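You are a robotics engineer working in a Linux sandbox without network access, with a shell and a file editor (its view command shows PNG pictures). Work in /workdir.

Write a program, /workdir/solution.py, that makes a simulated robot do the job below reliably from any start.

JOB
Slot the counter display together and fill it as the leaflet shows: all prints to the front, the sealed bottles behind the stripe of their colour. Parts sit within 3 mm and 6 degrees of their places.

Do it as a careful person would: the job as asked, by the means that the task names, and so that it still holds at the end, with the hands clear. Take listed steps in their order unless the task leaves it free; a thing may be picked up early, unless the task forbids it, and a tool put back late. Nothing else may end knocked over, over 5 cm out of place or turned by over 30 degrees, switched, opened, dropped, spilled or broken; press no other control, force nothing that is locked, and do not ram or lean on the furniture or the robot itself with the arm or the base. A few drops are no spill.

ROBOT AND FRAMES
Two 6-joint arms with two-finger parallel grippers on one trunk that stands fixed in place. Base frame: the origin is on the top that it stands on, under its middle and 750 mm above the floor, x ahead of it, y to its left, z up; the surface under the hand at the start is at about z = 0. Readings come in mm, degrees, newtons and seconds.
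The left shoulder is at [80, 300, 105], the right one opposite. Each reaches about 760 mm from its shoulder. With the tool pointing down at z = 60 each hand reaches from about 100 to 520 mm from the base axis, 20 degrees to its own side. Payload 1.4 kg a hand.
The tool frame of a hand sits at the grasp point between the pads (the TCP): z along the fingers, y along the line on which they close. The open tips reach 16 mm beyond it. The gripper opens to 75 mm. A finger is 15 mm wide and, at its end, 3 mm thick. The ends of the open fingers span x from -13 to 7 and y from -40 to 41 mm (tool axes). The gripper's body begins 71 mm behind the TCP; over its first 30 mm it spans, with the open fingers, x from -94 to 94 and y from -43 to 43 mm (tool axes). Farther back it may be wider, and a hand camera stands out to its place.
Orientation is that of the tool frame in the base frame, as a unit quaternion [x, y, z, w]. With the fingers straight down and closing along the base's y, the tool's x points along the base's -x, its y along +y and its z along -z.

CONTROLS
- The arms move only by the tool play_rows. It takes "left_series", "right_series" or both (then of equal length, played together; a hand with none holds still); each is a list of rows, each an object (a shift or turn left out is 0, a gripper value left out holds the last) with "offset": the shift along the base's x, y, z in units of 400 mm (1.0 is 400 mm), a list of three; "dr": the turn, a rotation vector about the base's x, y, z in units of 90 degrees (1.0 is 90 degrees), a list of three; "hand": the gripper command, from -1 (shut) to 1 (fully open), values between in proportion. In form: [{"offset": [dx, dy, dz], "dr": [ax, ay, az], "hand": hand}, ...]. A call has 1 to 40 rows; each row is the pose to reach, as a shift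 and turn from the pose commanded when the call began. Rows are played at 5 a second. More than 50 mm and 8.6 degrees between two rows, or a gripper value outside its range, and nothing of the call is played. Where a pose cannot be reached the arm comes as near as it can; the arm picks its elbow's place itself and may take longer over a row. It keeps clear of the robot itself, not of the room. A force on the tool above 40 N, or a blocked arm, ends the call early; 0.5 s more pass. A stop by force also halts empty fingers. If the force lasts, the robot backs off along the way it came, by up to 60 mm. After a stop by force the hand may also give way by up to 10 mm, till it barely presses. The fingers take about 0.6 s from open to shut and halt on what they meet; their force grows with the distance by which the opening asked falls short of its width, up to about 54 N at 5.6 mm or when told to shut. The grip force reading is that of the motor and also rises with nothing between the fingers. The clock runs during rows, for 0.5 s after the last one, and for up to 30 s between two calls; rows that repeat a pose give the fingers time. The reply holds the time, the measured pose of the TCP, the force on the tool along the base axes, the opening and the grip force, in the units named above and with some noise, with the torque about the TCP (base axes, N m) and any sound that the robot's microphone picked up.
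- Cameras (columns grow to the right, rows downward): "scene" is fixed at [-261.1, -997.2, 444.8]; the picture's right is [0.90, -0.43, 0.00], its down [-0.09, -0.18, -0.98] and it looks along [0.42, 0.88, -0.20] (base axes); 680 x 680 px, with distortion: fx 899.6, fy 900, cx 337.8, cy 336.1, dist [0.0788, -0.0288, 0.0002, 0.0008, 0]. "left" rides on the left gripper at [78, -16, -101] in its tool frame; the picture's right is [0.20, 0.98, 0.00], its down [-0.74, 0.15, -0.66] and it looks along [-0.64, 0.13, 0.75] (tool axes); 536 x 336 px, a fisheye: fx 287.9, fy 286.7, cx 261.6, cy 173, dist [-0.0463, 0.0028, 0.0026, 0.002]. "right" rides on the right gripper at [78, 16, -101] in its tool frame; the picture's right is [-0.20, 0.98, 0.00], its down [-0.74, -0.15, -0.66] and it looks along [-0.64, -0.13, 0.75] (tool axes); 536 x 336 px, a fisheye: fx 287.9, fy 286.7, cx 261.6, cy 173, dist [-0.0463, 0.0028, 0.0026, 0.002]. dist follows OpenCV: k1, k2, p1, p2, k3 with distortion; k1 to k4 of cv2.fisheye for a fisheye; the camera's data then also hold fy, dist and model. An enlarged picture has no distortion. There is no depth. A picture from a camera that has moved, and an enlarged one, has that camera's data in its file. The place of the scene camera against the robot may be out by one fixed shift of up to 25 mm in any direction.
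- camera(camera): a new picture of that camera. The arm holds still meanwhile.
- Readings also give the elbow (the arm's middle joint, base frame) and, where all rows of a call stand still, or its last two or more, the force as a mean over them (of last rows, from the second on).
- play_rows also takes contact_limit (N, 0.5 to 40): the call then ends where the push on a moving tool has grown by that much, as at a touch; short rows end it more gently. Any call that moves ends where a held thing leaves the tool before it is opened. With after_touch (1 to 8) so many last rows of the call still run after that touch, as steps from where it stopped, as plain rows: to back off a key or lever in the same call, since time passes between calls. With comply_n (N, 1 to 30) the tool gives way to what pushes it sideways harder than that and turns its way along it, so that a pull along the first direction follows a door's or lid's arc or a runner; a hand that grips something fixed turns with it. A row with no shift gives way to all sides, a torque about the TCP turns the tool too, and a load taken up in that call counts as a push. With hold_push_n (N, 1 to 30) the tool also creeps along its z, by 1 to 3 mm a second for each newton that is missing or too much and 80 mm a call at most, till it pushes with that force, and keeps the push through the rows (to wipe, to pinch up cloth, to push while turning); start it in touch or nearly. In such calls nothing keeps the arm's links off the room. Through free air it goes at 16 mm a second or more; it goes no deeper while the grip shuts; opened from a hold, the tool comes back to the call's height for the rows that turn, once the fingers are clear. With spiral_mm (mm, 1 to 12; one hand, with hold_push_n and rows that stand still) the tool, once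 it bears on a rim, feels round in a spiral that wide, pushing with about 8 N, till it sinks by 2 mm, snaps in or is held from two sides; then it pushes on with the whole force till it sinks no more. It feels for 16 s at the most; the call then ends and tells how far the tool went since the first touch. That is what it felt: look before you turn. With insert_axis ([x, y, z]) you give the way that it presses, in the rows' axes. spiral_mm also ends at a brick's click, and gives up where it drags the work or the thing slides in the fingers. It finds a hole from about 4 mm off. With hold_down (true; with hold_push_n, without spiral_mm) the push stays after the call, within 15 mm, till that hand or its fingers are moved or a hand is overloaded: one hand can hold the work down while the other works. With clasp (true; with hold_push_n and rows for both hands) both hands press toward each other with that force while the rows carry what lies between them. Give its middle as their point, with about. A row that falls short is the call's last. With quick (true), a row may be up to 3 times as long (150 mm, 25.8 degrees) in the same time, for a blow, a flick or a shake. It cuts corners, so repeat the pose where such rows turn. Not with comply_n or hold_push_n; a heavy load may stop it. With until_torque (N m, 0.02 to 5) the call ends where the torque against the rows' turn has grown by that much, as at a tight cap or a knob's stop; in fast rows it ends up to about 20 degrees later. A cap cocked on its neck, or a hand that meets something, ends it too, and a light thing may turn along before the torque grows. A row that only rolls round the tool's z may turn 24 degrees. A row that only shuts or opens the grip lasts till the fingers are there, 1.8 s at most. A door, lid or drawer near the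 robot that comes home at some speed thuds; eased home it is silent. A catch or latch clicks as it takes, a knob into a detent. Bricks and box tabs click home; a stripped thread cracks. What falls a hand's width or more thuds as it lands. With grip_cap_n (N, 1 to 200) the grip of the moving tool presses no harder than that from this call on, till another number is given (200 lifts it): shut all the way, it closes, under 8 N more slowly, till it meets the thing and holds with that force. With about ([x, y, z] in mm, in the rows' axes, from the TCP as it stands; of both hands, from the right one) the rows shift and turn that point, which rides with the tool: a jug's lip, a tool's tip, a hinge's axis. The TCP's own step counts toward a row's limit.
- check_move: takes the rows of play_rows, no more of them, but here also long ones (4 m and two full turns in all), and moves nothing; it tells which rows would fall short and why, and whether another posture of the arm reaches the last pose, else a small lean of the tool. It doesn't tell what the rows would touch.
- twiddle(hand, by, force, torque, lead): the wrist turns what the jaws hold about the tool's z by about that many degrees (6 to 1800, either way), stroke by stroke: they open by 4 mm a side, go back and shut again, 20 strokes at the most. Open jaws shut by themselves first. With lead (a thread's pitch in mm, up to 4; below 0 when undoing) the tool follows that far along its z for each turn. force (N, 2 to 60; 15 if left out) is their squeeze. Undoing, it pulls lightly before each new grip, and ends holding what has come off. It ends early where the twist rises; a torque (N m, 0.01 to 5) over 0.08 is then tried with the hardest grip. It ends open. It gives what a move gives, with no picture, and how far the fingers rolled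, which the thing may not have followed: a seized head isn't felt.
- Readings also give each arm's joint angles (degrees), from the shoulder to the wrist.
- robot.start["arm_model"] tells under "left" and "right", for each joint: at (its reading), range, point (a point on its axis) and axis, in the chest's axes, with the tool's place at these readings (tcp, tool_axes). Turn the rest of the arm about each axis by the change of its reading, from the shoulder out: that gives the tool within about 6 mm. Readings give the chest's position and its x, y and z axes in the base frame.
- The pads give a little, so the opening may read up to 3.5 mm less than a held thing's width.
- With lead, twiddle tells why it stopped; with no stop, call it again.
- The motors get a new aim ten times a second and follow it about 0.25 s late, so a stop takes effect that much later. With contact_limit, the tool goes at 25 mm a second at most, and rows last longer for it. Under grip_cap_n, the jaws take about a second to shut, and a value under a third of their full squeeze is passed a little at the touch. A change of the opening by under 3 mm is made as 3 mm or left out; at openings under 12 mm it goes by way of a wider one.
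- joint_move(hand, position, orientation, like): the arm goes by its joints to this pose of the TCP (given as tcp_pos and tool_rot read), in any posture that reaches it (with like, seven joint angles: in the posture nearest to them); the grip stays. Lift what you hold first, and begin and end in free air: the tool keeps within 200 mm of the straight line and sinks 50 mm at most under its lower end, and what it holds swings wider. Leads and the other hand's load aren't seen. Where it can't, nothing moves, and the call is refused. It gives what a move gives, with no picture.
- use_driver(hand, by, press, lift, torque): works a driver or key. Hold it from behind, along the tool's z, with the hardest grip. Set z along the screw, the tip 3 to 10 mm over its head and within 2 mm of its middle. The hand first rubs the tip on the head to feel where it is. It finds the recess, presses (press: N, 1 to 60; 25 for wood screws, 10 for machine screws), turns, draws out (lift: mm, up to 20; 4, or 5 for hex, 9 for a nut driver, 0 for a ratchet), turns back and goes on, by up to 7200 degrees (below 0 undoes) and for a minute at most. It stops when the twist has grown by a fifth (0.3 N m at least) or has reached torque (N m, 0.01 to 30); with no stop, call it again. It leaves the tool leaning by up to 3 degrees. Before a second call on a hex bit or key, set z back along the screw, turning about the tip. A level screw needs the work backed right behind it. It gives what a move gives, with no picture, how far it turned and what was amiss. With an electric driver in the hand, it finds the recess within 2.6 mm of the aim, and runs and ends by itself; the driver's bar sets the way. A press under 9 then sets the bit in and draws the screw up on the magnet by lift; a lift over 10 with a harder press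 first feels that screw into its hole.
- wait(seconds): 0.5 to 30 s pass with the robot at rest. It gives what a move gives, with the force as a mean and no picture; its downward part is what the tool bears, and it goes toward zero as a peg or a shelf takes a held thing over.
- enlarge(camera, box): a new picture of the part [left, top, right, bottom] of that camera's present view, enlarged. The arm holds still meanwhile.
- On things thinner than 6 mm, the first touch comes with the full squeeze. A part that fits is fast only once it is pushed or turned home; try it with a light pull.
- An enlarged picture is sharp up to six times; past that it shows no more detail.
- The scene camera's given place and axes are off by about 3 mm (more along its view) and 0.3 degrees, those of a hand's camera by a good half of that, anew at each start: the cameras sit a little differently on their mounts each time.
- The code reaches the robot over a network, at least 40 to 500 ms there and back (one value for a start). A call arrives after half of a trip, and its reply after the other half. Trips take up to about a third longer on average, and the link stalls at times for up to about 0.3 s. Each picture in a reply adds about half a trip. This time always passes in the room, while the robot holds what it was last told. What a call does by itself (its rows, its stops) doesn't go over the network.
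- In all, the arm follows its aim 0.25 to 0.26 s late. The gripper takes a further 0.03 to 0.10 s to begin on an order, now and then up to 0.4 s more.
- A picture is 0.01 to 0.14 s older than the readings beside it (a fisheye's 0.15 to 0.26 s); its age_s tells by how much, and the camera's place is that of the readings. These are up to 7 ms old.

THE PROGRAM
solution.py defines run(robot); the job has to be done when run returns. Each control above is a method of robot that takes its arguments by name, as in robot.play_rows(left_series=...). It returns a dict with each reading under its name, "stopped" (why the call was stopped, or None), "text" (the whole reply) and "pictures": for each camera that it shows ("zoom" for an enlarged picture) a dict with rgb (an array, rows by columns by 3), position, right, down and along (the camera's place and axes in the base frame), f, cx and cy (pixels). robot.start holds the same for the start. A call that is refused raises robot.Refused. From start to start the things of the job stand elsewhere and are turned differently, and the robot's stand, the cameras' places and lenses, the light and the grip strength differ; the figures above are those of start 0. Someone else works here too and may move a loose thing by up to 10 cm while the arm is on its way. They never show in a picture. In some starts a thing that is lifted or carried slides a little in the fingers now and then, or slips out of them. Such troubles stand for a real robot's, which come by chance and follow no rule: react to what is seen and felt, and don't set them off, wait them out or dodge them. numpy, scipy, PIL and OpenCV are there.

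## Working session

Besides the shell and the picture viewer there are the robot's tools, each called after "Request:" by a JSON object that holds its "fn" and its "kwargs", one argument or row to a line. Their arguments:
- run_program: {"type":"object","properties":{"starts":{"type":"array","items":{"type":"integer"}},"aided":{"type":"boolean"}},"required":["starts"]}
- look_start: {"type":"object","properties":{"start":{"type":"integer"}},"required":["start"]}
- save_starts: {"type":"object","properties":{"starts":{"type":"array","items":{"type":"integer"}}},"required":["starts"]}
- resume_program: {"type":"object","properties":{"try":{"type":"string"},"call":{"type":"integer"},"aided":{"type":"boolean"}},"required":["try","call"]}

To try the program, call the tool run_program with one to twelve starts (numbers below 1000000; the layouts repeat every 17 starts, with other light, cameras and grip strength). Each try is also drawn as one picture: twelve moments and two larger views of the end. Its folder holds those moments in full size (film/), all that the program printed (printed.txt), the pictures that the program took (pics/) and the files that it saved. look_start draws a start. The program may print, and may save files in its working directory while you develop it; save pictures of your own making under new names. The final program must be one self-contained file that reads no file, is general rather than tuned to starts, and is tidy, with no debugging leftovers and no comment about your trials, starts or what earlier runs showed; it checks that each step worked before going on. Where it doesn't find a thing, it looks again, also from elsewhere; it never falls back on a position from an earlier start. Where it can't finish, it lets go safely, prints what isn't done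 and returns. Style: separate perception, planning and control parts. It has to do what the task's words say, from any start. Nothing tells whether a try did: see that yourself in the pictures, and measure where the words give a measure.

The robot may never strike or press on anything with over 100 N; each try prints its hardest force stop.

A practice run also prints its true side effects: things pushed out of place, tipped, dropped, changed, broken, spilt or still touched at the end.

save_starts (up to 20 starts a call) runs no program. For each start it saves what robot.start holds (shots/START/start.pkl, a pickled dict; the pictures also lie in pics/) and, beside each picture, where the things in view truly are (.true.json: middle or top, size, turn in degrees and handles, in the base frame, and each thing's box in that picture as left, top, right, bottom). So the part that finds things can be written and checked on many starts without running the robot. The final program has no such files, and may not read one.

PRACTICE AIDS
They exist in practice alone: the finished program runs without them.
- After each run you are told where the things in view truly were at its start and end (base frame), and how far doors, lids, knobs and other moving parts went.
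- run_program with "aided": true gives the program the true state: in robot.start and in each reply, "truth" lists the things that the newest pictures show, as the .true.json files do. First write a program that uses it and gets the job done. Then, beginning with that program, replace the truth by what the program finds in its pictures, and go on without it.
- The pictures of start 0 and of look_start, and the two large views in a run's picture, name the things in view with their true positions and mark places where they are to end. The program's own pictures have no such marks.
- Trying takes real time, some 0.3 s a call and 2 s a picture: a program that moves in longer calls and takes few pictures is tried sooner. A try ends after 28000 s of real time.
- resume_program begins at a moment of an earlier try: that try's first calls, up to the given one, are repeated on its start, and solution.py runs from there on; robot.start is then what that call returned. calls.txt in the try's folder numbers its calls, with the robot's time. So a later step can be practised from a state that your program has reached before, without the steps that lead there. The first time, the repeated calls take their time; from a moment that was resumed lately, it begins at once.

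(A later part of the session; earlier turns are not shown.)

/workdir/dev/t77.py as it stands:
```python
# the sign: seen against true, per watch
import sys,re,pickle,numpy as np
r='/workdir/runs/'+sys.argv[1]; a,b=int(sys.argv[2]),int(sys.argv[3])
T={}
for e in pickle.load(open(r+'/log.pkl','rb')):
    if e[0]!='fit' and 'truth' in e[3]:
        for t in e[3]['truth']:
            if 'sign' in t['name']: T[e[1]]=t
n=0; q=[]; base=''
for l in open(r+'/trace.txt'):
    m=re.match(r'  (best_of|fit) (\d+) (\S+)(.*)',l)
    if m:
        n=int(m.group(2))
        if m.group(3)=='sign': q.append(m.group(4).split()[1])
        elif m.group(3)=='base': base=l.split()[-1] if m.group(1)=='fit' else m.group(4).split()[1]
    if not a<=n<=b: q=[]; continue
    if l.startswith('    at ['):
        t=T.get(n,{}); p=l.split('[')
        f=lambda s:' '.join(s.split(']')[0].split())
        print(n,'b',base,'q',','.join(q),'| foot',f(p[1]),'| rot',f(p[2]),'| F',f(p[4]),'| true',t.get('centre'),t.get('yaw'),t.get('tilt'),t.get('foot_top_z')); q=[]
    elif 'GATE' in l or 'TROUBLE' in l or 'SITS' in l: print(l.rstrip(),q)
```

```bash
cd /workdir; for r in 032_start90 030_start76 029_start65 032_start85; do echo == $r; a=$(grep '^STEP 14' runs/$r/trace.txt | head -1 | awk '{print $7}'); b=$(grep '^STEP 15' runs/$r/trace.txt | head -1 | awk '{print $8}'); python3 dev/t77.py $r $a $b | cut -c1-200; done
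```

```text
== 032_start90
  SITS lb True []
476 b 0.45 q 0.78,0.29,0.51 | foot 16.9 13.7 46.1 16. 17.7 61.3 | rot -1.1 -6.8 1.7 | F 4.9 3.7 1.4 | true [356.0, 237.0, 162.0] -89.0 5 [64.0, 261.0]
480 b 0.45 q 0.42,0.35 | foot 2.2 12.4 57.5 2.2 12.1 58.5 | rot -0.3 -0.5 -0.1 | F -2.4 -1.6 -2.9 | true [353.0, 242.0, 169.0] -91.0 1 [75.0, 263.0]
484 b 0.47 q 0.37,0.69 | foot 9.1 5.5 47.2 7.7 4.8 66.6 | rot -0.9 -8.6 -0.4 | F -3.5 -4.7 -2.2 | true [345.0, 247.0, 164.0] -91.0 7 [64.0, 264.0]
488 b 0.48 q 0.65,0.65 | foot 1.5 4.5 50.1 0.8 4.8 63.2 | rot -0.9 -5.8 0.1 | F 2.3 3.3 -1.2 | true [345.0, 249.0, 164.0] -90.0 5 [66.0, 261.0]
492 b 0.47 q 0.62,0.63 | foot 1. 1.5 45.5 0.4 2.1 58.3 | rot -0.6 -5.7 0.3 | F 2. 1.3 0.5 | true [342.0, 249.0, 159.0] -90.0 5 [62.0, 257.0]
496 b 0.47 q 0.62,0.62 | foot 1.2 1.1 44.5 0.5 1.1 57.6 | rot -0.8 -5.8 -0. | F 2.6 3. 0.4 | true [341.0, 249.0, 158.0] -90.0 5 [61.0, 256.0]
500 b 0.46 q 0.63,0.63 | foot 3.4 -0.5 43.4 2.6 -0.2 57.2 | rot -1. -6.1 0.1 | F -1.3 -1.1 -2. | true [340.0, 248.0, 157.0] -90.0 5 [59.0, 255.0]
502 b 0.44 q 0.61,0.62 | foot -0.4 2.5 36.1 -0.9 3. 47.2 | rot -0.6 -4.9 0.2 | F 3. 3.1 2.7 | true [343.0, 250.0, 149.0] -90.0 4 [52.0, 246.0]
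506 b 0.46 q 0.61,0.60 | foot 3.1 -3.5 41.8 2.3 -2.5 55.6 | rot -1.1 -6.2 0.4 | F 0.5 0.2 -1.2 | true [337.0, 248.0, 155.0] -90.0 5 [57.0, 254.0]
510 b 0.48 q 0.61,0.61 | foot 3.4 -1.7 43.9 2.7 -1.4 57.6 | rot -1.1 -6.1 0.1 | F 1. 2.2 0.5 | true [339.0, 247.0, 158.0] -90.0 5 [60.0, 256.0]
512 b 0.48 q 0.63,0.62 | foot 3.3 -1.3 29.2 2.6 -0.8 42.6 | rot -1. -5.9 0.2 | F 3.3 3.7 1.5 | true [339.0, 248.0, 143.0] -90.0 5 [46.0, 241.0]
  GATE sign 44 calls 24 []
516 b 0.47 q 0.65,0.65 | foot -1.1 2.4 35.4 -1.7 2.7 48. | rot -0.8 -5.6 0.1 | F -1.5 -2.6 -1. | true [343.0, 251.0, 149.0] -90.0 5 [52.0, 247.0]
519 b 0.47 q 0.65,0.67 | foot -2.4 2.8 35.9 -2.9 2.9 47.8 | rot -0.6 -5.3 -0. | F 4.5 5.3 1.7 | true [343.0, 252.0, 149.0] -90.0 5 [52.0, 247.0]
522 b 0.47 q 0.66,0.66 | foot -1.9 2.2 35.2 -2.5 2.3 47.6 | rot -0.7 -5.5 0. | F -1.3 -2.6 -2.7 | true [342.0, 252.0, 149.0] -90.0 5 [52.0, 247.0]
525 b 0.47 q 0.64,0.64 | foot -2.7 2.2 35.6 -3.2 2.4 47.8 | rot -0.7 -5.4 0. | F 0.9 -1. -1.7 | true [342.0, 252.0, 149.0] -90.0 5 [52.0, 247.0]
529 b 0.47 q 0.64,0.64 | foot -2.3 2. 36.2 -2.9 2.2 48.4 | rot -0.6 -5.4 0.1 | F -0.2 -1.2 -1.2 | true [342.0, 252.0, 149.0] -90.0 5 [52.0, 247.0]
531 b 0.44 q 0.65,0.65 | foot -5.3 2.3 37.3 -5.3 2.8 35.2 | rot 0.8 0.9 0.2 | F 3. 4.5 2. | true [340.0, 244.0, 143.0] -90.0 2 [49.0, 237.0]
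535 b 0.48 q 0.62,0.63 | foot 1.7 -1.5 33.3 1. -1.3 46.8 | rot -1.2 -6. -0. | F 1.1 1.8 2.2 | true [339.0, 249.0, 146.0] -90.0 5 [48.0, 244.0]
539 b 0.46 q 0.59,0.59 | foot 2.7 -1.6 30.6 1.9 -0.6 44.7 | rot -1. -6.3 0.4 | F -0.9 -0.9 -1.3 | true [339.0, 248.0, 144.0] -90.0 6 [46.0, 242.0]
543 b 0.46 q 0.63,0.63 | foot 2. -1.8 28.8 1.2 -1.5 42.6 | rot -1.4 -6.1 0.1 | F -0.3 -0.6 -3.2 | true [339.0, 249.0, 142.0] -90.0 5 [44.0, 240.0]
547 b 0.45 q 0.61,0.61 | foot 1.7 -1.7 32.8 1. -1.3 46.3 | rot -1.3 -6. 0.1 | F -1.4 -1.3 -3.9 | true [339.0, 249.0, 147.0] -90.0 5 [48.0, 245.0]
551 b 0.48 q 0.61,0.61 | foot 1. -0.8 34.3 0.3 -0.4 47.5 | rot -1. -5.9 0.1 | F -1. -0.2 0.2 | true [340.0, 250.0, 148.0] -90.0 5 [50.0, 246.0]
553 b 0.45 q 0.66,0.66 | foot 0.6 -0.6 35. 0.5 -0.3 34. | rot -0.2 0.4 0.1 | F 2. 2.3 2.9 | true [339.0, 240.0, 141.0] -90.0 1 [48.0, 235.0]
557 b 0.46 q 0.61,0.62 | foot 1.4 -1.3 32.8 0.6 -0.9 47.1 | rot -1.2 -6.3 0.1 | F -4. -5.2 -3.4 | true [340.0, 250.0, 146.0] -90.0 6 [48.0, 245.0]
561 b 0.47 q 0.62,0.63 | foot 1.5 -0.5 29.1 0.7 -0.2 43.2 | rot -1.2 -6.3 0. | F 4.2 3.9 0.9 | true [340.0, 249.0, 142.0] -90.0 6 [43.0, 240.0]
563 b 0.44 q 0.73,0.73 | foot 1.2 -0.8 26.1 1.2 -0.4 26.3 | rot -0.7 -0.1 0.2 | F 4.1 4.8 -0.2 | true [340.0, 240.0, 133.0] -90.0 1 [40.0, 226.0]
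  GATE sign 37 calls 51 []
565 b 0.40 q 0.73,0.72 | foot 1.6 -1. -3.4 1.6 -0.6 -2.8 | rot -0.4 -0.3 0.2 | F 1. -1.3 1.9 | true [339.0, 240.0, 105.0] -90.0 0 [12.0, 198.0]
  SITS sign True ['0.60']
== 030_start76
  SITS lb True []
424 b 0.49 q 0.80,0.34,0.51 | foot -0.3 20.2 59.8 -0.4 21.9 64.7 | rot -0.7 -2.2 0.7 | F 2.1 1.3 -0.7 | true [361.0, 244.0, 171.0] -89.0 1 [77.0, 264.0]
428 b 0.49 q 0.49,0.50 | foot 0.9 14.3 59.9 0.9 14.3 59.9 | rot -0.1 -0. 0. | F 1.6 2.6 -1.6 | true [353.0, 240.0, 168.0] -90.0 1 [74.0, 262.0]
431 b 0.50 q 0.61,0.61 | foot 2.1 4.4 49.7 1.4 4.6 62.8 | rot -1.1 -5.8 0. | F -2.6 -2.4 -2.1 | true [345.0, 249.0, 164.0] -90.0 5 [67.0, 262.0]
435 b 0.50 q 0.62,0.63 | foot 2.9 -0.8 41.1 2.2 -0.3 54.8 | rot -1.1 -6.1 0.1 | F 1.3 0.7 -2.2 | true [340.0, 248.0, 155.0] -90.0 5 [57.0, 253.0]
437 b 0.49 q 0.61,0.58 | foot 2.4 -1.3 27.4 1.7 -0.9 40.6 | rot -1. -5.9 0.1 | F 4.1 5.5 1.4 | true [339.0, 248.0, 141.0] -90.0 5 [43.0, 239.0]
  GATE sign 44 calls 6 []
441 b 0.50 q 0.63,0.63 | foot 1.6 -0.8 33.4 0.9 -0.4 47.2 | rot -1. -6.2 0.1 | F -6.4 -8.2 -5.7 | true [340.0, 249.0, 148.0] -90.0 5 [50.0, 246.0]
445 b 0.47 q 0.61,0.61 | foot -0.4 0.3 36. -1. 0.7 48.6 | rot -1. -5.6 0.1 | F 0. -1.4 1.8 | true [341.0, 250.0, 149.0] -90.0 5 [51.0, 247.0]
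447 b 0.48 q 0.63,0.64 | foot -4.9 1. 36.1 -4.9 1.3 33.7 | rot 0.2 1.1 0.1 | F 4.2 4.2 2.2 | true [340.0, 244.0, 143.0] -90.0 2 [48.0, 237.0]
451 b 0.50 q 0.65,0.65 | foot -2.1 0.5 35.9 -2.7 1.2 48.6 | rot -0.5 -5.6 0.3 | F -0.1 1.3 0.5 | true [340.0, 252.0, 149.0] -90.0 5 [52.0, 247.0]
454 b 0.49 q 0.64,0.64 | foot -0.4 3.1 36. -1. 3.5 48.1 | rot -0.5 -5.4 0.1 | F -1.1 -2.1 -1.9 | true [343.0, 250.0, 149.0] -90.0 5 [52.0, 247.0]
457 b 0.49 q 0.64,0.64 | foot 0. 2.7 35.1 -0.5 2.8 47.4 | rot -0.6 -5.5 0. | F -0.2 -2.8 -1.2 | true [343.0, 250.0, 149.0] -90.0 5 [52.0, 247.0]
461 b 0.48 q 0.66,0.66 | foot 0. 2.2 34.8 -0.6 2.4 47.3 | rot -0.6 -5.6 0.1 | F 1.9 1. 2.3 | true [342.0, 250.0, 149.0] -90.0 5 [52.0, 247.0]
464 b 0.49 q 0.63,0.63 | foot 0. 2.2 34.8 -0.6 2.4 47.2 | rot -0.6 -5.5 0.1 | F 1. 1.2 1.1 | true [342.0, 250.0, 149.0] -90.0 5 [52.0, 247.0]
466 b 0.45 q 0.65,0.65 | foot -6. 3.6 36.6 -6. 4.4 33.8 | rot 1.1 1.3 0.3 | F 2.9 4.6 2.3 | true [341.0, 245.0, 142.0] -90.0 3 [48.0, 237.0]
470 b 0.49 q 0.65,0.64 | foot -2. 1.5 35.2 -2.6 2. 47.1 | rot -0.5 -5.3 0.2 | F -0.2 1. 0.3 | true [341.0, 252.0, 149.0] -90.0 5 [52.0, 247.0]
474 b 0.49 q 0.63,0.64 | foot 2.7 -1.5 32.6 2. -1.2 46.4 | rot -1.1 -6.2 0. | F -0.5 -0.9 -0.4 | true [339.0, 248.0, 146.0] -90.0 6 [48.0, 244.0]
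478 b 0.50 q 0.61,0.61 | foot 2.6 -0.8 29.9 1.8 -0.5 44. | rot -1.1 -6.3 0.1 | F -1. 1.4 -0.4 | true [340.0, 248.0, 144.0] -90.0 6 [45.0, 242.0]
480 b 0.48 q 0.70,0.70 | foot 1.9 -0.8 19.8 1.9 -0.3 20.7 | rot -0.4 -0.4 0.2 | F 4.4 5.5 0.9 | true [339.0, 239.0, 127.0] -90.0 0 [34.0, 220.0]
  GATE sign 37 calls 43 []
482 b 0.43 q 0.66,0.67 | foot 0.4 -0.2 -3.3 0.4 -0.1 -2.8 | rot -0.3 -0.2 0. | F 1. 1. 5.7 | true [339.0, 240.0, 105.0] -90.0 0 [12.0, 198.0]
  SITS sign True ['0.56']
== 029_start65
  SITS lb True []
446 b 0.49 q 0.73,0.39,0.54 | foot 1.6 19.6 61.3 1.5 19.8 67.1 | rot -0.6 -2.6 0.1 | F 0.4 0.1 -2.8 | true [359.0, 242.0, 174.0] -90.0 1 [80.0, 267.0]
449 b 0.47 q 0.43,0.47 | foot 1.4 15.2 61.4 1.4 15.2 62.2 | rot 0.1 -0.3 0. | F 0.7 0.8 -1.3 | true [353.0, 238.0, 170.0] -90.0 1 [76.0, 264.0]
453 b 0.51 q 0.69,0.70 | foot 2.5 3.3 51.2 1.8 4.3 64.2 | rot -1.2 -5.8 0.4 | F -1.2 -2.7 -2.5 | true [344.0, 247.0, 165.0] -90.0 4 [68.0, 262.0]
457 b 0.50 q 0.63,0.64 | foot 4.9 0.2 41.4 4.1 0.8 55.4 | rot -0.9 -6.2 0.2 | F -1.9 -3.6 -3.7 | true [340.0, 246.0, 156.0] -90.0 5 [58.0, 254.0]
461 b 0.49 q 0.66,0.66 | foot 3.5 0.1 43.1 2.8 0.2 56.7 | rot -1. -6.1 0. | F -4.5 -5.2 -2.8 | true [340.0, 247.0, 158.0] -90.0 5 [60.0, 256.0]
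463 b 0.48 q 0.68,0.68 | foot 1.2 -0.6 33.8 0.6 -0.1 45.9 | rot -0.7 -5.4 0.2 | F 3.1 4.6 2.6 | true [339.0, 248.0, 147.0] -90.0 4 [50.0, 244.0]
  GATE sign 44 calls 10 []
467 b 0.49 q 0.70,0.71 | foot -3.1 0.4 35.1 -3.7 1. 47.3 | rot -0.7 -5.4 0.2 | F -3.3 -2.7 -2.7 | true [340.0, 253.0, 149.0] -90.0 4 [52.0, 246.0]
471 b 0.48 q 0.71,0.70 | foot -3. 0.9 35.3 -3.5 1.4 46.8 | rot -0.5 -5.2 0.2 | F 0.6 -0.1 -0.8 | true [340.0, 252.0, 149.0] -90.0 4 [52.0, 246.0]
474 b 0.49 q 0.71,0.71 | foot -2.3 0.8 35.2 -2.8 1.2 47.1 | rot -0.6 -5.3 0.2 | F -5. -5.1 -4.5 | true [340.0, 252.0, 149.0] -90.0 4 [52.0, 246.0]
478 b 0.48 q 0.71,0.71 | foot -3.3 1.5 35.3 -3.8 1.5 47. | rot -0.7 -5.2 -0. | F 0.7 1.5 0. | true [341.0, 252.0, 149.0] -90.0 4 [52.0, 246.0]
482 b 0.49 q 0.68,0.67 | foot -0.1 1.2 35. -0.7 1.3 47.9 | rot -0.8 -5.8 0. | F 1.9 2.4 2.2 | true [341.0, 250.0, 149.0] -90.0 5 [52.0, 247.0]
484 b 0.45 q 0.67,0.68 | foot -2.4 2. 36. -2.4 2.8 34. | rot 0.8 0.9 0.3 | F 3.2 5.3 1.9 | true [340.0, 241.0, 142.0] -90.0 2 [48.0, 237.0]
488 b 0.48 q 0.67,0.67 | foot 0.6 2.3 33.9 -0. 2.9 46.9 | rot -0.7 -5.8 0.2 | F 0.6 -0.1 2. | true [343.0, 250.0, 149.0] -90.0 5 [52.0, 247.0]
492 b 0.49 q 0.63,0.64 | foot 1.8 1.3 34.6 1.1 0.9 48. | rot -1. -6. -0.2 | F -6. -6.7 -4.2 | true [341.0, 249.0, 150.0] -90.0 5 [52.0, 247.0]
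495 b 0.50 q 0.68,0.69 | foot 5.2 -1.9 27.6 4.3 -1.9 42.8 | rot -1.3 -6.8 -0.1 | F -3. -4.3 -3. | true [339.0, 247.0, 142.0] -90.0 6 [44.0, 241.0]
499 b 0.50 q 0.68,0.69 | foot 3.9 -1.7 28.8 3.1 -1.7 43.5 | rot -1.3 -6.5 -0.1 | F -0.2 0.9 0.5 | true [339.0, 247.0, 143.0] -90.0 6 [45.0, 241.0]
503 b 0.49 q 0.67,0.67 | foot 1.7 -0.8 30.6 1. -0.7 44.4 | rot -1.1 -6.1 0. | F 0.5 1.1 0.9 | true [340.0, 249.0, 144.0] -90.0 5 [46.0, 242.0]
505 b 0.47 q 0.74,0.73 | foot 1.9 -1. 17.2 1.8 -0.9 18.6 | rot -0.4 -0.6 0. | F 6.1 8.9 1.1 | true [338.0, 239.0, 124.0] -90.0 0 [31.0, 217.0]
  GATE sign 37 calls 42 []
507 b 0.43 q 0.68,0.68 | foot 0.4 -0.1 -3.5 0.4 -0.3 -3. | rot -0.3 -0.2 -0.1 | F 1.8 1.6 3.8 | true [339.0, 240.0, 105.0] -90.0 0 [12.0, 198.0]
  SITS sign True ['0.60']
== 032_start85
  SITS lb True []
481 b 0.44 q 0.73,0.61,0.61 | foot 1.7 20.3 67.1 1.7 19.9 66.5 | rot -0.6 0.3 -0.2 | F -3.8 -2.5 -3.7 | true [360.0, 239.0, 173.0] -90.0 1 [81.0, 266.0]
484 b 0.46 q 0.46,0.46 | foot -0.1 12.9 62.9 -0.1 12.7 63.2 | rot 0.1 -0.1 -0.1 | F 4.4 4.3 0.7 | true [352.0, 242.0, 167.0] -90.0 0 [74.0, 260.0]
488 b 0.47 q 0.69,0.68 | foot 5.4 2.2 45.5 4.5 2.1 60.7 | rot -1.3 -6.7 -0.1 | F -1.8 -1.7 -1.5 | true [344.0, 247.0, 158.0] -90.0 7 [59.0, 258.0]
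490 b 0.48 q 0.70,0.69 | foot 3.2 5.4 49.3 2.5 5.4 62.9 | rot -1.1 -6. -0.1 | F -1.7 0.4 -2.5 | true [347.0, 248.0, 161.0] -90.0 6 [62.0, 260.0]
494 b 0.48 q 0.59,0.59 | foot 0.4 0.2 48.2 -0.2 0.3 60.9 | rot -0.7 -5.7 -0. | F 6.4 7.5 3.9 | true [341.0, 250.0, 158.0] -90.0 6 [59.0, 257.0]
498 b 0.48 q 0.62,0.62 | foot 2.3 -0.8 42.2 1.6 -0.1 56.1 | rot -1. -6.2 0.2 | F -0.1 -1.5 -2.3 | true [340.0, 249.0, 153.0] -90.0 7 [54.0, 252.0]
500 b 0.48 q 0.69,0.69 | foot 0.9 -0.5 28.4 0.3 -0.1 41.5 | rot -0.9 -5.8 0.2 | F 4.8 6. 1. | true [340.0, 249.0, 139.0] -90.0 6 [40.0, 238.0]
  GATE sign 44 calls 10 []
504 b 0.47 q 0.64,0.64 | foot 0.3 0.3 32.7 -0.4 0.7 46.2 | rot -1.1 -6. 0.1 | F 2.3 2.8 0.7 | true [341.0, 250.0, 143.0] -90.0 6 [44.0, 242.0]
506 b 0.44 q 0.73,0.74 | foot -0.2 0. 27.1 -0.2 0.1 27.8 | rot -0.1 -0.3 0. | F 3.3 5.1 1.1 | true [339.0, 241.0, 131.0] -90.0 1 [37.0, 224.0]
  GATE sign 37 calls 6 []
508 b 0.40 q 0.57,0.57 | foot -0.9 0.6 1. -0.9 0.6 0.5 | rot 0.2 0.3 -0. | F 1.3 1.5 3.6 | true [339.0, 240.0, 105.0] -90.0 0 [12.0, 197.0]
  SITS sign True ['0.55']
```

```bash
cd /workdir; cat dev/t78.py; cat dev/lib.py; cd dev; OMP_NUM_THREADS=1 python3 t78.py 032_start90 500 512 522 563
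```

```text
from lib import *
# overlay of the frame and the sign, as last fitted
r=sys.argv[1]; L=log_of(r); ims=[]
for n in map(int,sys.argv[2:]):
    es=[e for e in L if e[0]=='fit' and e[1]==n]
    v=View(pic_of(r,n)); v.pose=es[0][2]['camera']; im=None
    eb=[e for e in es if e[2]['after'][0]['name']=='base']; esg=[e for e in es if e[2]['after'][0]['name']=='sign']
    T=[];O=None
    if eb: e=max(eb,key=lambda e:e[3]); T,O=rebuild(e[2]['after'],e[2]['others'])
    if esg:
        e=max(esg,key=lambda e:e[3]); S,O2=rebuild(e[2]['after'],e[2]['others']); T=T+S; O=[o for o in (O or O2) if o.name!='sign']
    im=overlay(v,T,O,800/v.width); cv2.putText(im,str(n),(5,18),0,.6,(0,255,255),2); ims.append(im)
mont('/workdir/v/a.png',ims,2,800)
import glob,os,sys,json,pickle
def load_src(g, upto='9'):
    for f in sorted(glob.glob('/workdir/src/*.py')):
        if os.path.basename(f)[0]<=upto: exec(compile(open(f).read(),f,'exec'),g)
load_src(globals())
sys.path.append('/workdir'); from mont import mont
np.set_printoptions(precision=2,suppress=True,linewidth=200)
def rundir(r): return sorted(glob.glob(f'/workdir/runs/{r}'))[-1]
def log_of(r): return pickle.load(open(rundir(r)+'/log.pkl','rb'))
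_PM={}
def pic_of(r,n,log=None):
    if r not in _PM:
        fs=[f for f in sorted(glob.glob(rundir(r)+'/pics/*.png'),key=lambda f:int(os.path.basename(f).split('_')[0])) if not os.path.basename(f).startswith('000')]
        ns=[e[1] for e in log_of(r) if e[0] in('camera','enlarge')]
        _PM[r]=dict(zip(ns,fs[-len(ns):]))
    f=_PM[r][n]; d=json.load(open(f[:-4]+'.json')); d['rgb']=cv2.imread(f)[...,::-1].copy(); return d
def bright(v,sc=1):
    im=np.clip(255*(v.rgb[...,::-1]/255)**.7,0,255).astype(np.uint8)
    return cv2.resize(im,None,fx=sc,fy=sc,interpolation=cv2.INTER_CUBIC)
def dots(im,px,col,sc=1,r=4):
    for a,c in zip(px,col if isinstance(col,list) else [col]*len(px)):
        if np.all(np.abs(a)<5000): cv2.circle(im,tuple(((a+.5)*sc*4-2).astype(int)),r,c,-1,cv2.LINE_AA,2)
_S={}
def shape_of(s):
    if not _S:
        _S.update({k:b.shape for k,b in kit().items()}); _S['base']=base_shape(); _S['rack']=rack_shape()
    if s['name']=='gripper': return gripper_shape(s['opening'])
    if s['name'] not in _S: _S[s['name']]=Bottle(s['name'].split()[0]).shape
    return _S[s['name']]
def rebuild(states,others):
    T={}
    for s in states:
        t=Thing(s['name'],shape_of(s)); t.home,t.offset,t.play=s['home'],s['offset'],s['play']; T[s['name']+str(len(T))]=(t,s)
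    for t,s in T.values():
        if s['carrier']:
            c=[u for u,q in T.values() if q['name']==s['carrier']]
            if c: t.carrier=c[0]
            else: t.carrier=Thing(s['carrier'],None); t.carrier.offset=s['pose']@inverse(s['offset'])
    O=[]
    for s in others:
        t=Thing(s['name'],shape_of(s)); t.offset=s['pose']; O.append(t)
    return [t for t,s in T.values()],O
def overlay(v,things,others,sc=1):
    im=bright(v,sc); eye=inverse(v.pose); P={t:eye@t.pose for t in things+others}; scn=[(t.shape,P[t]) for t in things+others]
    for t in things:
        e=Edges(v,t.shape,P[t],scn,max(2,np.radians(.25)*v.focal[0])); er=e.errors(eye@t.pose); w=max(0.8,np.radians(.1)*v.focal[0])
        dots(im,v.project(apply(eye@t.pose,e.points)),[(0,255,0) if abs(a)<w and b>0 else (0,0,255) for a,b in zip(er,e.weights)],sc,int(3+sc))
    return im
def fit_at(r,n,which='after',log=None):
    e=[e for e in (log or log_of(r)) if e[0]=='fit' and e[1]==n]; e=e[-1] if which=='after' else e[0]
    v=View(pic_of(r,n)); v.pose=e[2]['camera']; return (v,*rebuild(e[2][which],e[2]['others']),e)
def plot(curves,xl,yl,title='',size=260,grid=.5):
    im=np.full((size,size,3),255,np.uint8); f=lambda x,y:np.c_[(np.array(x)-xl[0])/(xl[1]-xl[0])*size,(yl[1]-np.array(y))/(yl[1]-yl[0])*size].round().astype(np.int32)
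    for g in np.arange(-100,100)*grid:
        for p in (f([g,g],yl),f(xl,[g,g])): cv2.polylines(im,[p],False,(150,)*3 if g==0 else (225,)*3)
    for (x,y),c in zip(curves,[(200,0,0),(0,0,200),(0,140,0),(0,140,200),(160,0,160),(0,0,0)]*9):
        p=f(x,y); cv2.polylines(im,[p],False,c,1,cv2.LINE_AA)
        for a in p: cv2.circle(im,tuple(a),2,c,-1)
    cv2.putText(im,title,(5,15),0,.5,(0,0,0)); cv2.rectangle(im,(0,0),(size-1,size-1),(0,0,0)); return im
if __name__=='__main__':
    r=sys.argv[1]; sc=float(sys.argv[2]); L=log_of(r); ims=[]
    for n in sys.argv[3:]:
        v,T,O,e=fit_at(r,int(n),log=L); im=overlay(v,T,O,sc); cv2.putText(im,n,(5,18),0,.6,(0,255,255),2); ims.append(im)
    mont('/workdir/v/a.png',ims,min(len(ims),max(1,int(1700//ims[0].shape[1]))),ims[0].shape[1])
```

View /workdir/v/a.png

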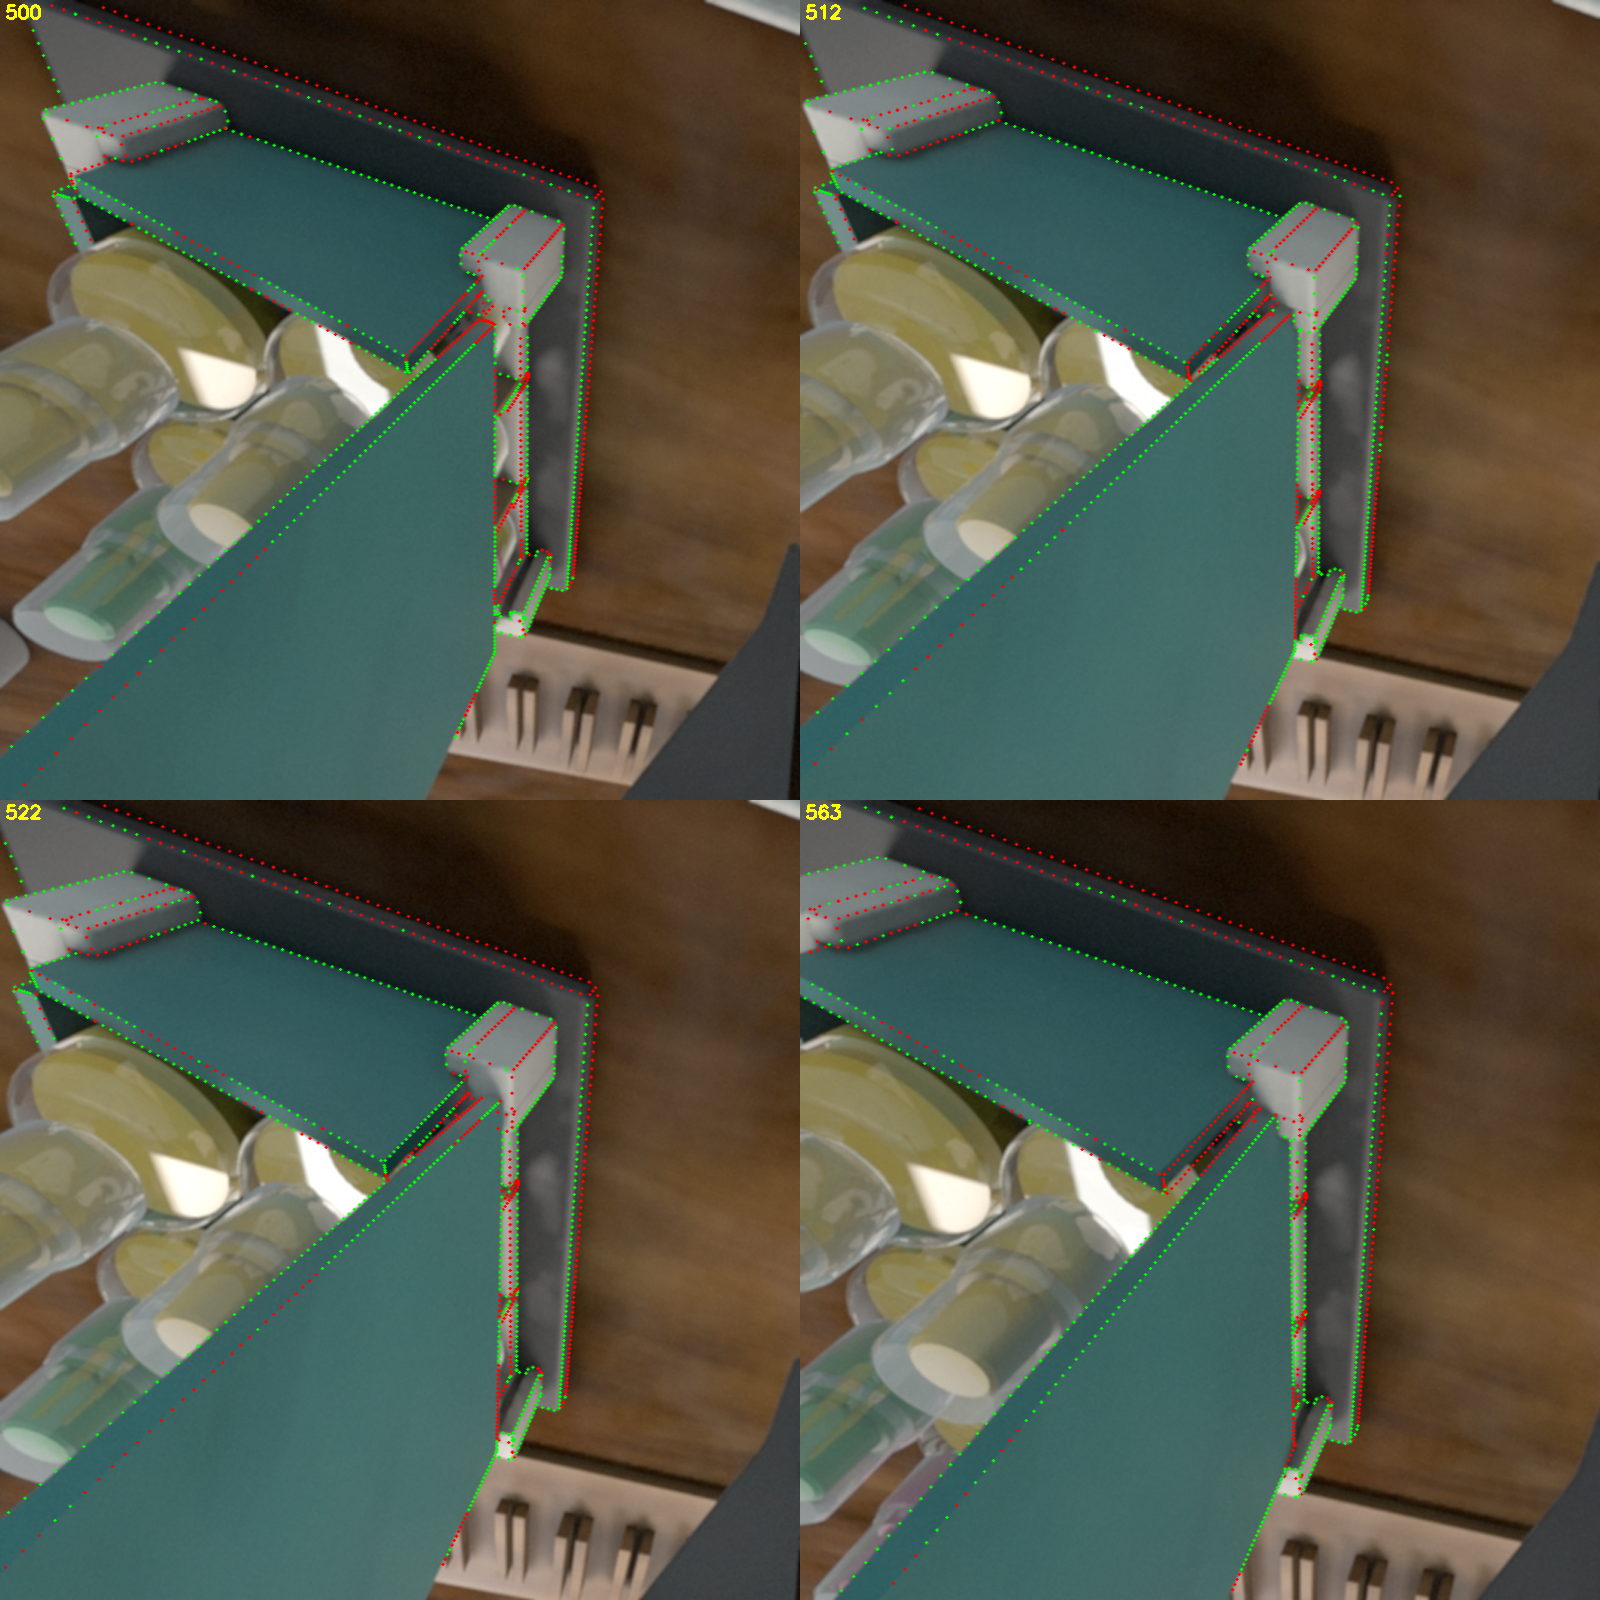

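```bash
cd /workdir; cat src/3_view.py; sed -n 95,179p src/1_geom.py
```

```text
# ======================================================================================
# Perception
# ======================================================================================

class View:
    """One picture with its lens. Points are given in the camera's frame: right, down, along."""

    def __init__(self, picture):
        self.rgb = np.asarray(picture["rgb"], np.float32)
        self.height, self.width = self.rgb.shape[:2]
        self.focal = np.array([picture["f"], picture.get("fy", picture["f"])], float)
        self.centre = np.array([picture["cx"], picture["cy"]], float)
        self.model = picture.get("model") if "dist" in picture else None
        self.dist = np.asarray(picture.get("dist", ()), float)
        axes = np.column_stack([picture["right"], picture["down"], picture["along"]])
        self.read_pose = pose(Rotation.from_matrix(axes).as_matrix(), picture["position"])
        self.pose = self.read_pose
        self.smooth = cv2.GaussianBlur(self.rgb, (0, 0), 0.7)

    def project(self, points):
        x, y, z = np.moveaxis(np.asarray(points, float), -1, 0)
        if self.model == "fisheye":
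            radius = np.maximum(np.hypot(x, y), 1e-9)
            angle = np.arctan2(radius, z)
            bent = np.minimum(angle, 1.3) ** 2
            scale = angle * (1 + bent * np.polyval(self.dist[::-1], bent)) / radius
            x, y = x * scale, y * scale
        else:
            z = np.maximum(z, 1e-3)
            x, y = x / z, y / z
            if self.model is not None:
                k1, k2, p1, p2, k3 = self.dist
                r2 = np.minimum(x * x + y * y, 2.0)
                scale = 1 + r2 * (k1 + r2 * (k2 + r2 * k3))
                x, y = (x * scale + 2 * p1 * x * y + p2 * (r2 + 2 * x * x),
                        y * scale + p1 * (r2 + 2 * y * y) + 2 * p2 * x * y)
        return np.stack([x, y], -1) * self.focal + self.centre

    def shows(self, points):
        pixels = self.project(points)
        return (points[..., 2] > 20) & np.all((pixels >= 3) & (pixels <= (self.width - 4, self.height - 4)), axis=-1)

    def over_table(self, points):
        """Which points are seen too flatly to have the table behind them."""
        return unit(points) @ self.pose[2, :3] > -self.pose[2, 3] / 800

    def sample(self, pixels, image=None):
        """Colours at an array (rows, columns, 2) of pixel places."""
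        pixels = np.clip(pixels, -10, 5000).astype(np.float32)
        return cv2.remap(self.smooth if image is None else image, pixels[..., 0], pixels[..., 1],
                         cv2.INTER_LINEAR, borderMode=cv2.BORDER_REPLICATE)

    def find_steps(self, pixels, normals, colours, either_way, reach):
        """Along each normal: where, near the pixel, the picture gains most of the colour; and how much."""
        if len(pixels) == 0:
            return np.zeros(0), np.zeros(0)
        offsets = np.arange(-np.ceil(reach) - 1, np.ceil(reach) + 1.1, 0.5)
        line = pixels[:, None] + offsets[None, :, None] * normals[:, None]
        along = (normals[:, ::-1] * (-1, 1))[:, None]
        profile = sum(self.sample(line + k * along) for k in (-1.2, 0.0, 1.2)) / 3
        rise = np.einsum("nsc,nc->ns", profile[:, 2:] - profile[:, :-2], colours)
        rise = np.where(either_way[:, None], np.abs(rise), rise)
        before, top, after, offsets = rise[:, :-2], rise[:, 1:-1], rise[:, 2:], offsets[2:-2]
        peaks = np.where((top >= before) & (top > after), top, 0)
        best = np.arange(len(pixels)), np.argmax(peaks * np.exp(-0.7 * (offsets / reach) ** 2), axis=1)
        bend = np.maximum(2 * top[best] - before[best] - after[best], 1e-6)
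        return offsets[best[1]] + np.clip(0.25 * (after[best] - before[best]) / bend, -0.25, 0.25), peaks[best]
def tool_pose(position, yaw=0.0, lean=0.0):
    """Fingers down, then leaned so that they point toward the heading yaw."""
    return pose(turn(Z * yaw) @ turn(-Y * lean) @ np.diag([-1.0, 1.0, -1.0]), position)


class Solid:
    """A convex solid with rounded edges: its face planes, and its edges with the faces that meet there."""

    def __init__(self, corners, colour, radius=0.0):
        self.corners = np.asarray(corners, float)
        self.colour, self.radius = colour, radius
        planes = ConvexHull(self.corners).equations
        self.planes = planes[np.sort(np.unique(planes.round(4) + 0.0, axis=0, return_index=True)[1])]
        on_plane = np.abs(self.corners @ self.planes[:, :3].T + self.planes[:, 3]) < 1e-4
        self.edges = []
        for i in range(len(self.planes)):
            for j in range(i):
                ends = self.corners[on_plane[:, i] & on_plane[:, j]]
                if len(ends) == 2:
                    self.edges.append((ends[0], ends[1], self.planes[i, :3], self.planes[j, :3]))


def box(xs, ys, zs, colour, radius=0.0):
    return Solid([(x, y, z) for x in xs for y in ys for z in zs], colour, radius)


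class Shape:
    """A rigid group of solids, with points spread along their edges."""

    by_tint = False      # whether its outline is told by colour alone, whatever the brightness behind it

    def __init__(self, solids, spacing=3.0, least=2):
        self.solids = solids
        faces = max(len(solid.planes) for solid in solids)
        self.planes = np.array([np.resize(solid.planes, (faces, 4)) for solid in solids], np.float32)
        self.colours = np.array([solid.colour for solid in solids], float)
        self.corners = np.vstack([solid.corners for solid in solids])
        self.middle = (self.corners.min(axis=0) + self.corners.max(axis=0)) / 2
        self.extent = np.linalg.norm(self.corners - self.middle, axis=1).max()
        rows = []
        for index, solid in enumerate(solids):
            for start, end, normal_a, normal_b in solid.edges:
                length = np.linalg.norm(end - start)
                margin = min(solid.radius + 0.7, 0.4 * length)
                count = max(least, round((length - 2 * margin) / spacing)) if length > 0.3 else 0
                for along in np.linspace(margin, length - margin, count):
                    tangent = (end - start) / length
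                    point, beside = start + along * tangent, 0.02 * (normal_a - normal_b)
                    if solid.radius or not any(self.holds(point + side, solid.colour) for side in (beside, -beside)):
                        rows.append(np.r_[point, tangent, normal_a, normal_b, solid.radius, index])
        rows = np.array(rows)
        self.points, self.tangents = rows[:, 0:3], rows[:, 3:6]
        self.normals_a, self.normals_b = rows[:, 6:9], rows[:, 9:12]
        self.radii, self.owners = rows[:, 12], rows[:, 13].astype(int)

    def holds(self, point, colour):
        """Whether a point lies inside a solid of that colour: an edge beside it is a seam that does not show."""
        return np.any(np.all(self.planes @ np.r_[point, 1] < 0, axis=1) & np.all(self.colours == colour, axis=1))

    def cast(self, origin, directions):
        """For each ray: the distance to the first solid met (inf if none), that solid, and the face's normal."""
        normals = self.planes[..., :3]
        height = normals @ origin.astype(np.float32) + self.planes[..., 3]
        slope = (directions.astype(np.float32) @ normals.reshape(-1, 3).T).reshape(-1, *height.shape)
        slope[np.abs(slope) < 1e-7] = 1e-7
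        reach = -height / slope
        entries = np.where(slope < 0, reach, -np.inf)
        entry, leave = entries.max(axis=2), np.where(slope > 0, reach, np.inf).min(axis=2)
        entry = np.where((entry < leave) & (entry > 0), entry, np.inf)
        solid = entry.argmin(axis=1)
        rays = np.arange(len(directions))
        return entry[rays, solid], solid, normals[solid, entries[rays, solid].argmax(axis=1)]

    def outline(self, eye):
        """The edge points that face the eye, moved onto the rounding; with the side on which each looks outward."""
        sight = unit(eye - self.points)
        facing_a, facing_b = np.sum(sight * self.normals_a, 1), np.sum(sight * self.normals_b, 1)
        middle = self.normals_a + self.normals_b
        axis = self.points - middle * (self.radii / (1 + np.sum(self.normals_a * self.normals_b, 1)))[:, None]
        across = unit(np.cross(self.tangents, sight))
        across *= np.where(np.sum(across * middle, 1) < 0, -1, 1)[:, None]
        crease = np.minimum(facing_a, facing_b) > 0.03
        points = axis + self.radii[:, None] * np.where(crease[:, None], unit(middle), across)
        return points, across, crease, np.maximum(facing_a, facing_b) > 0.03
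```

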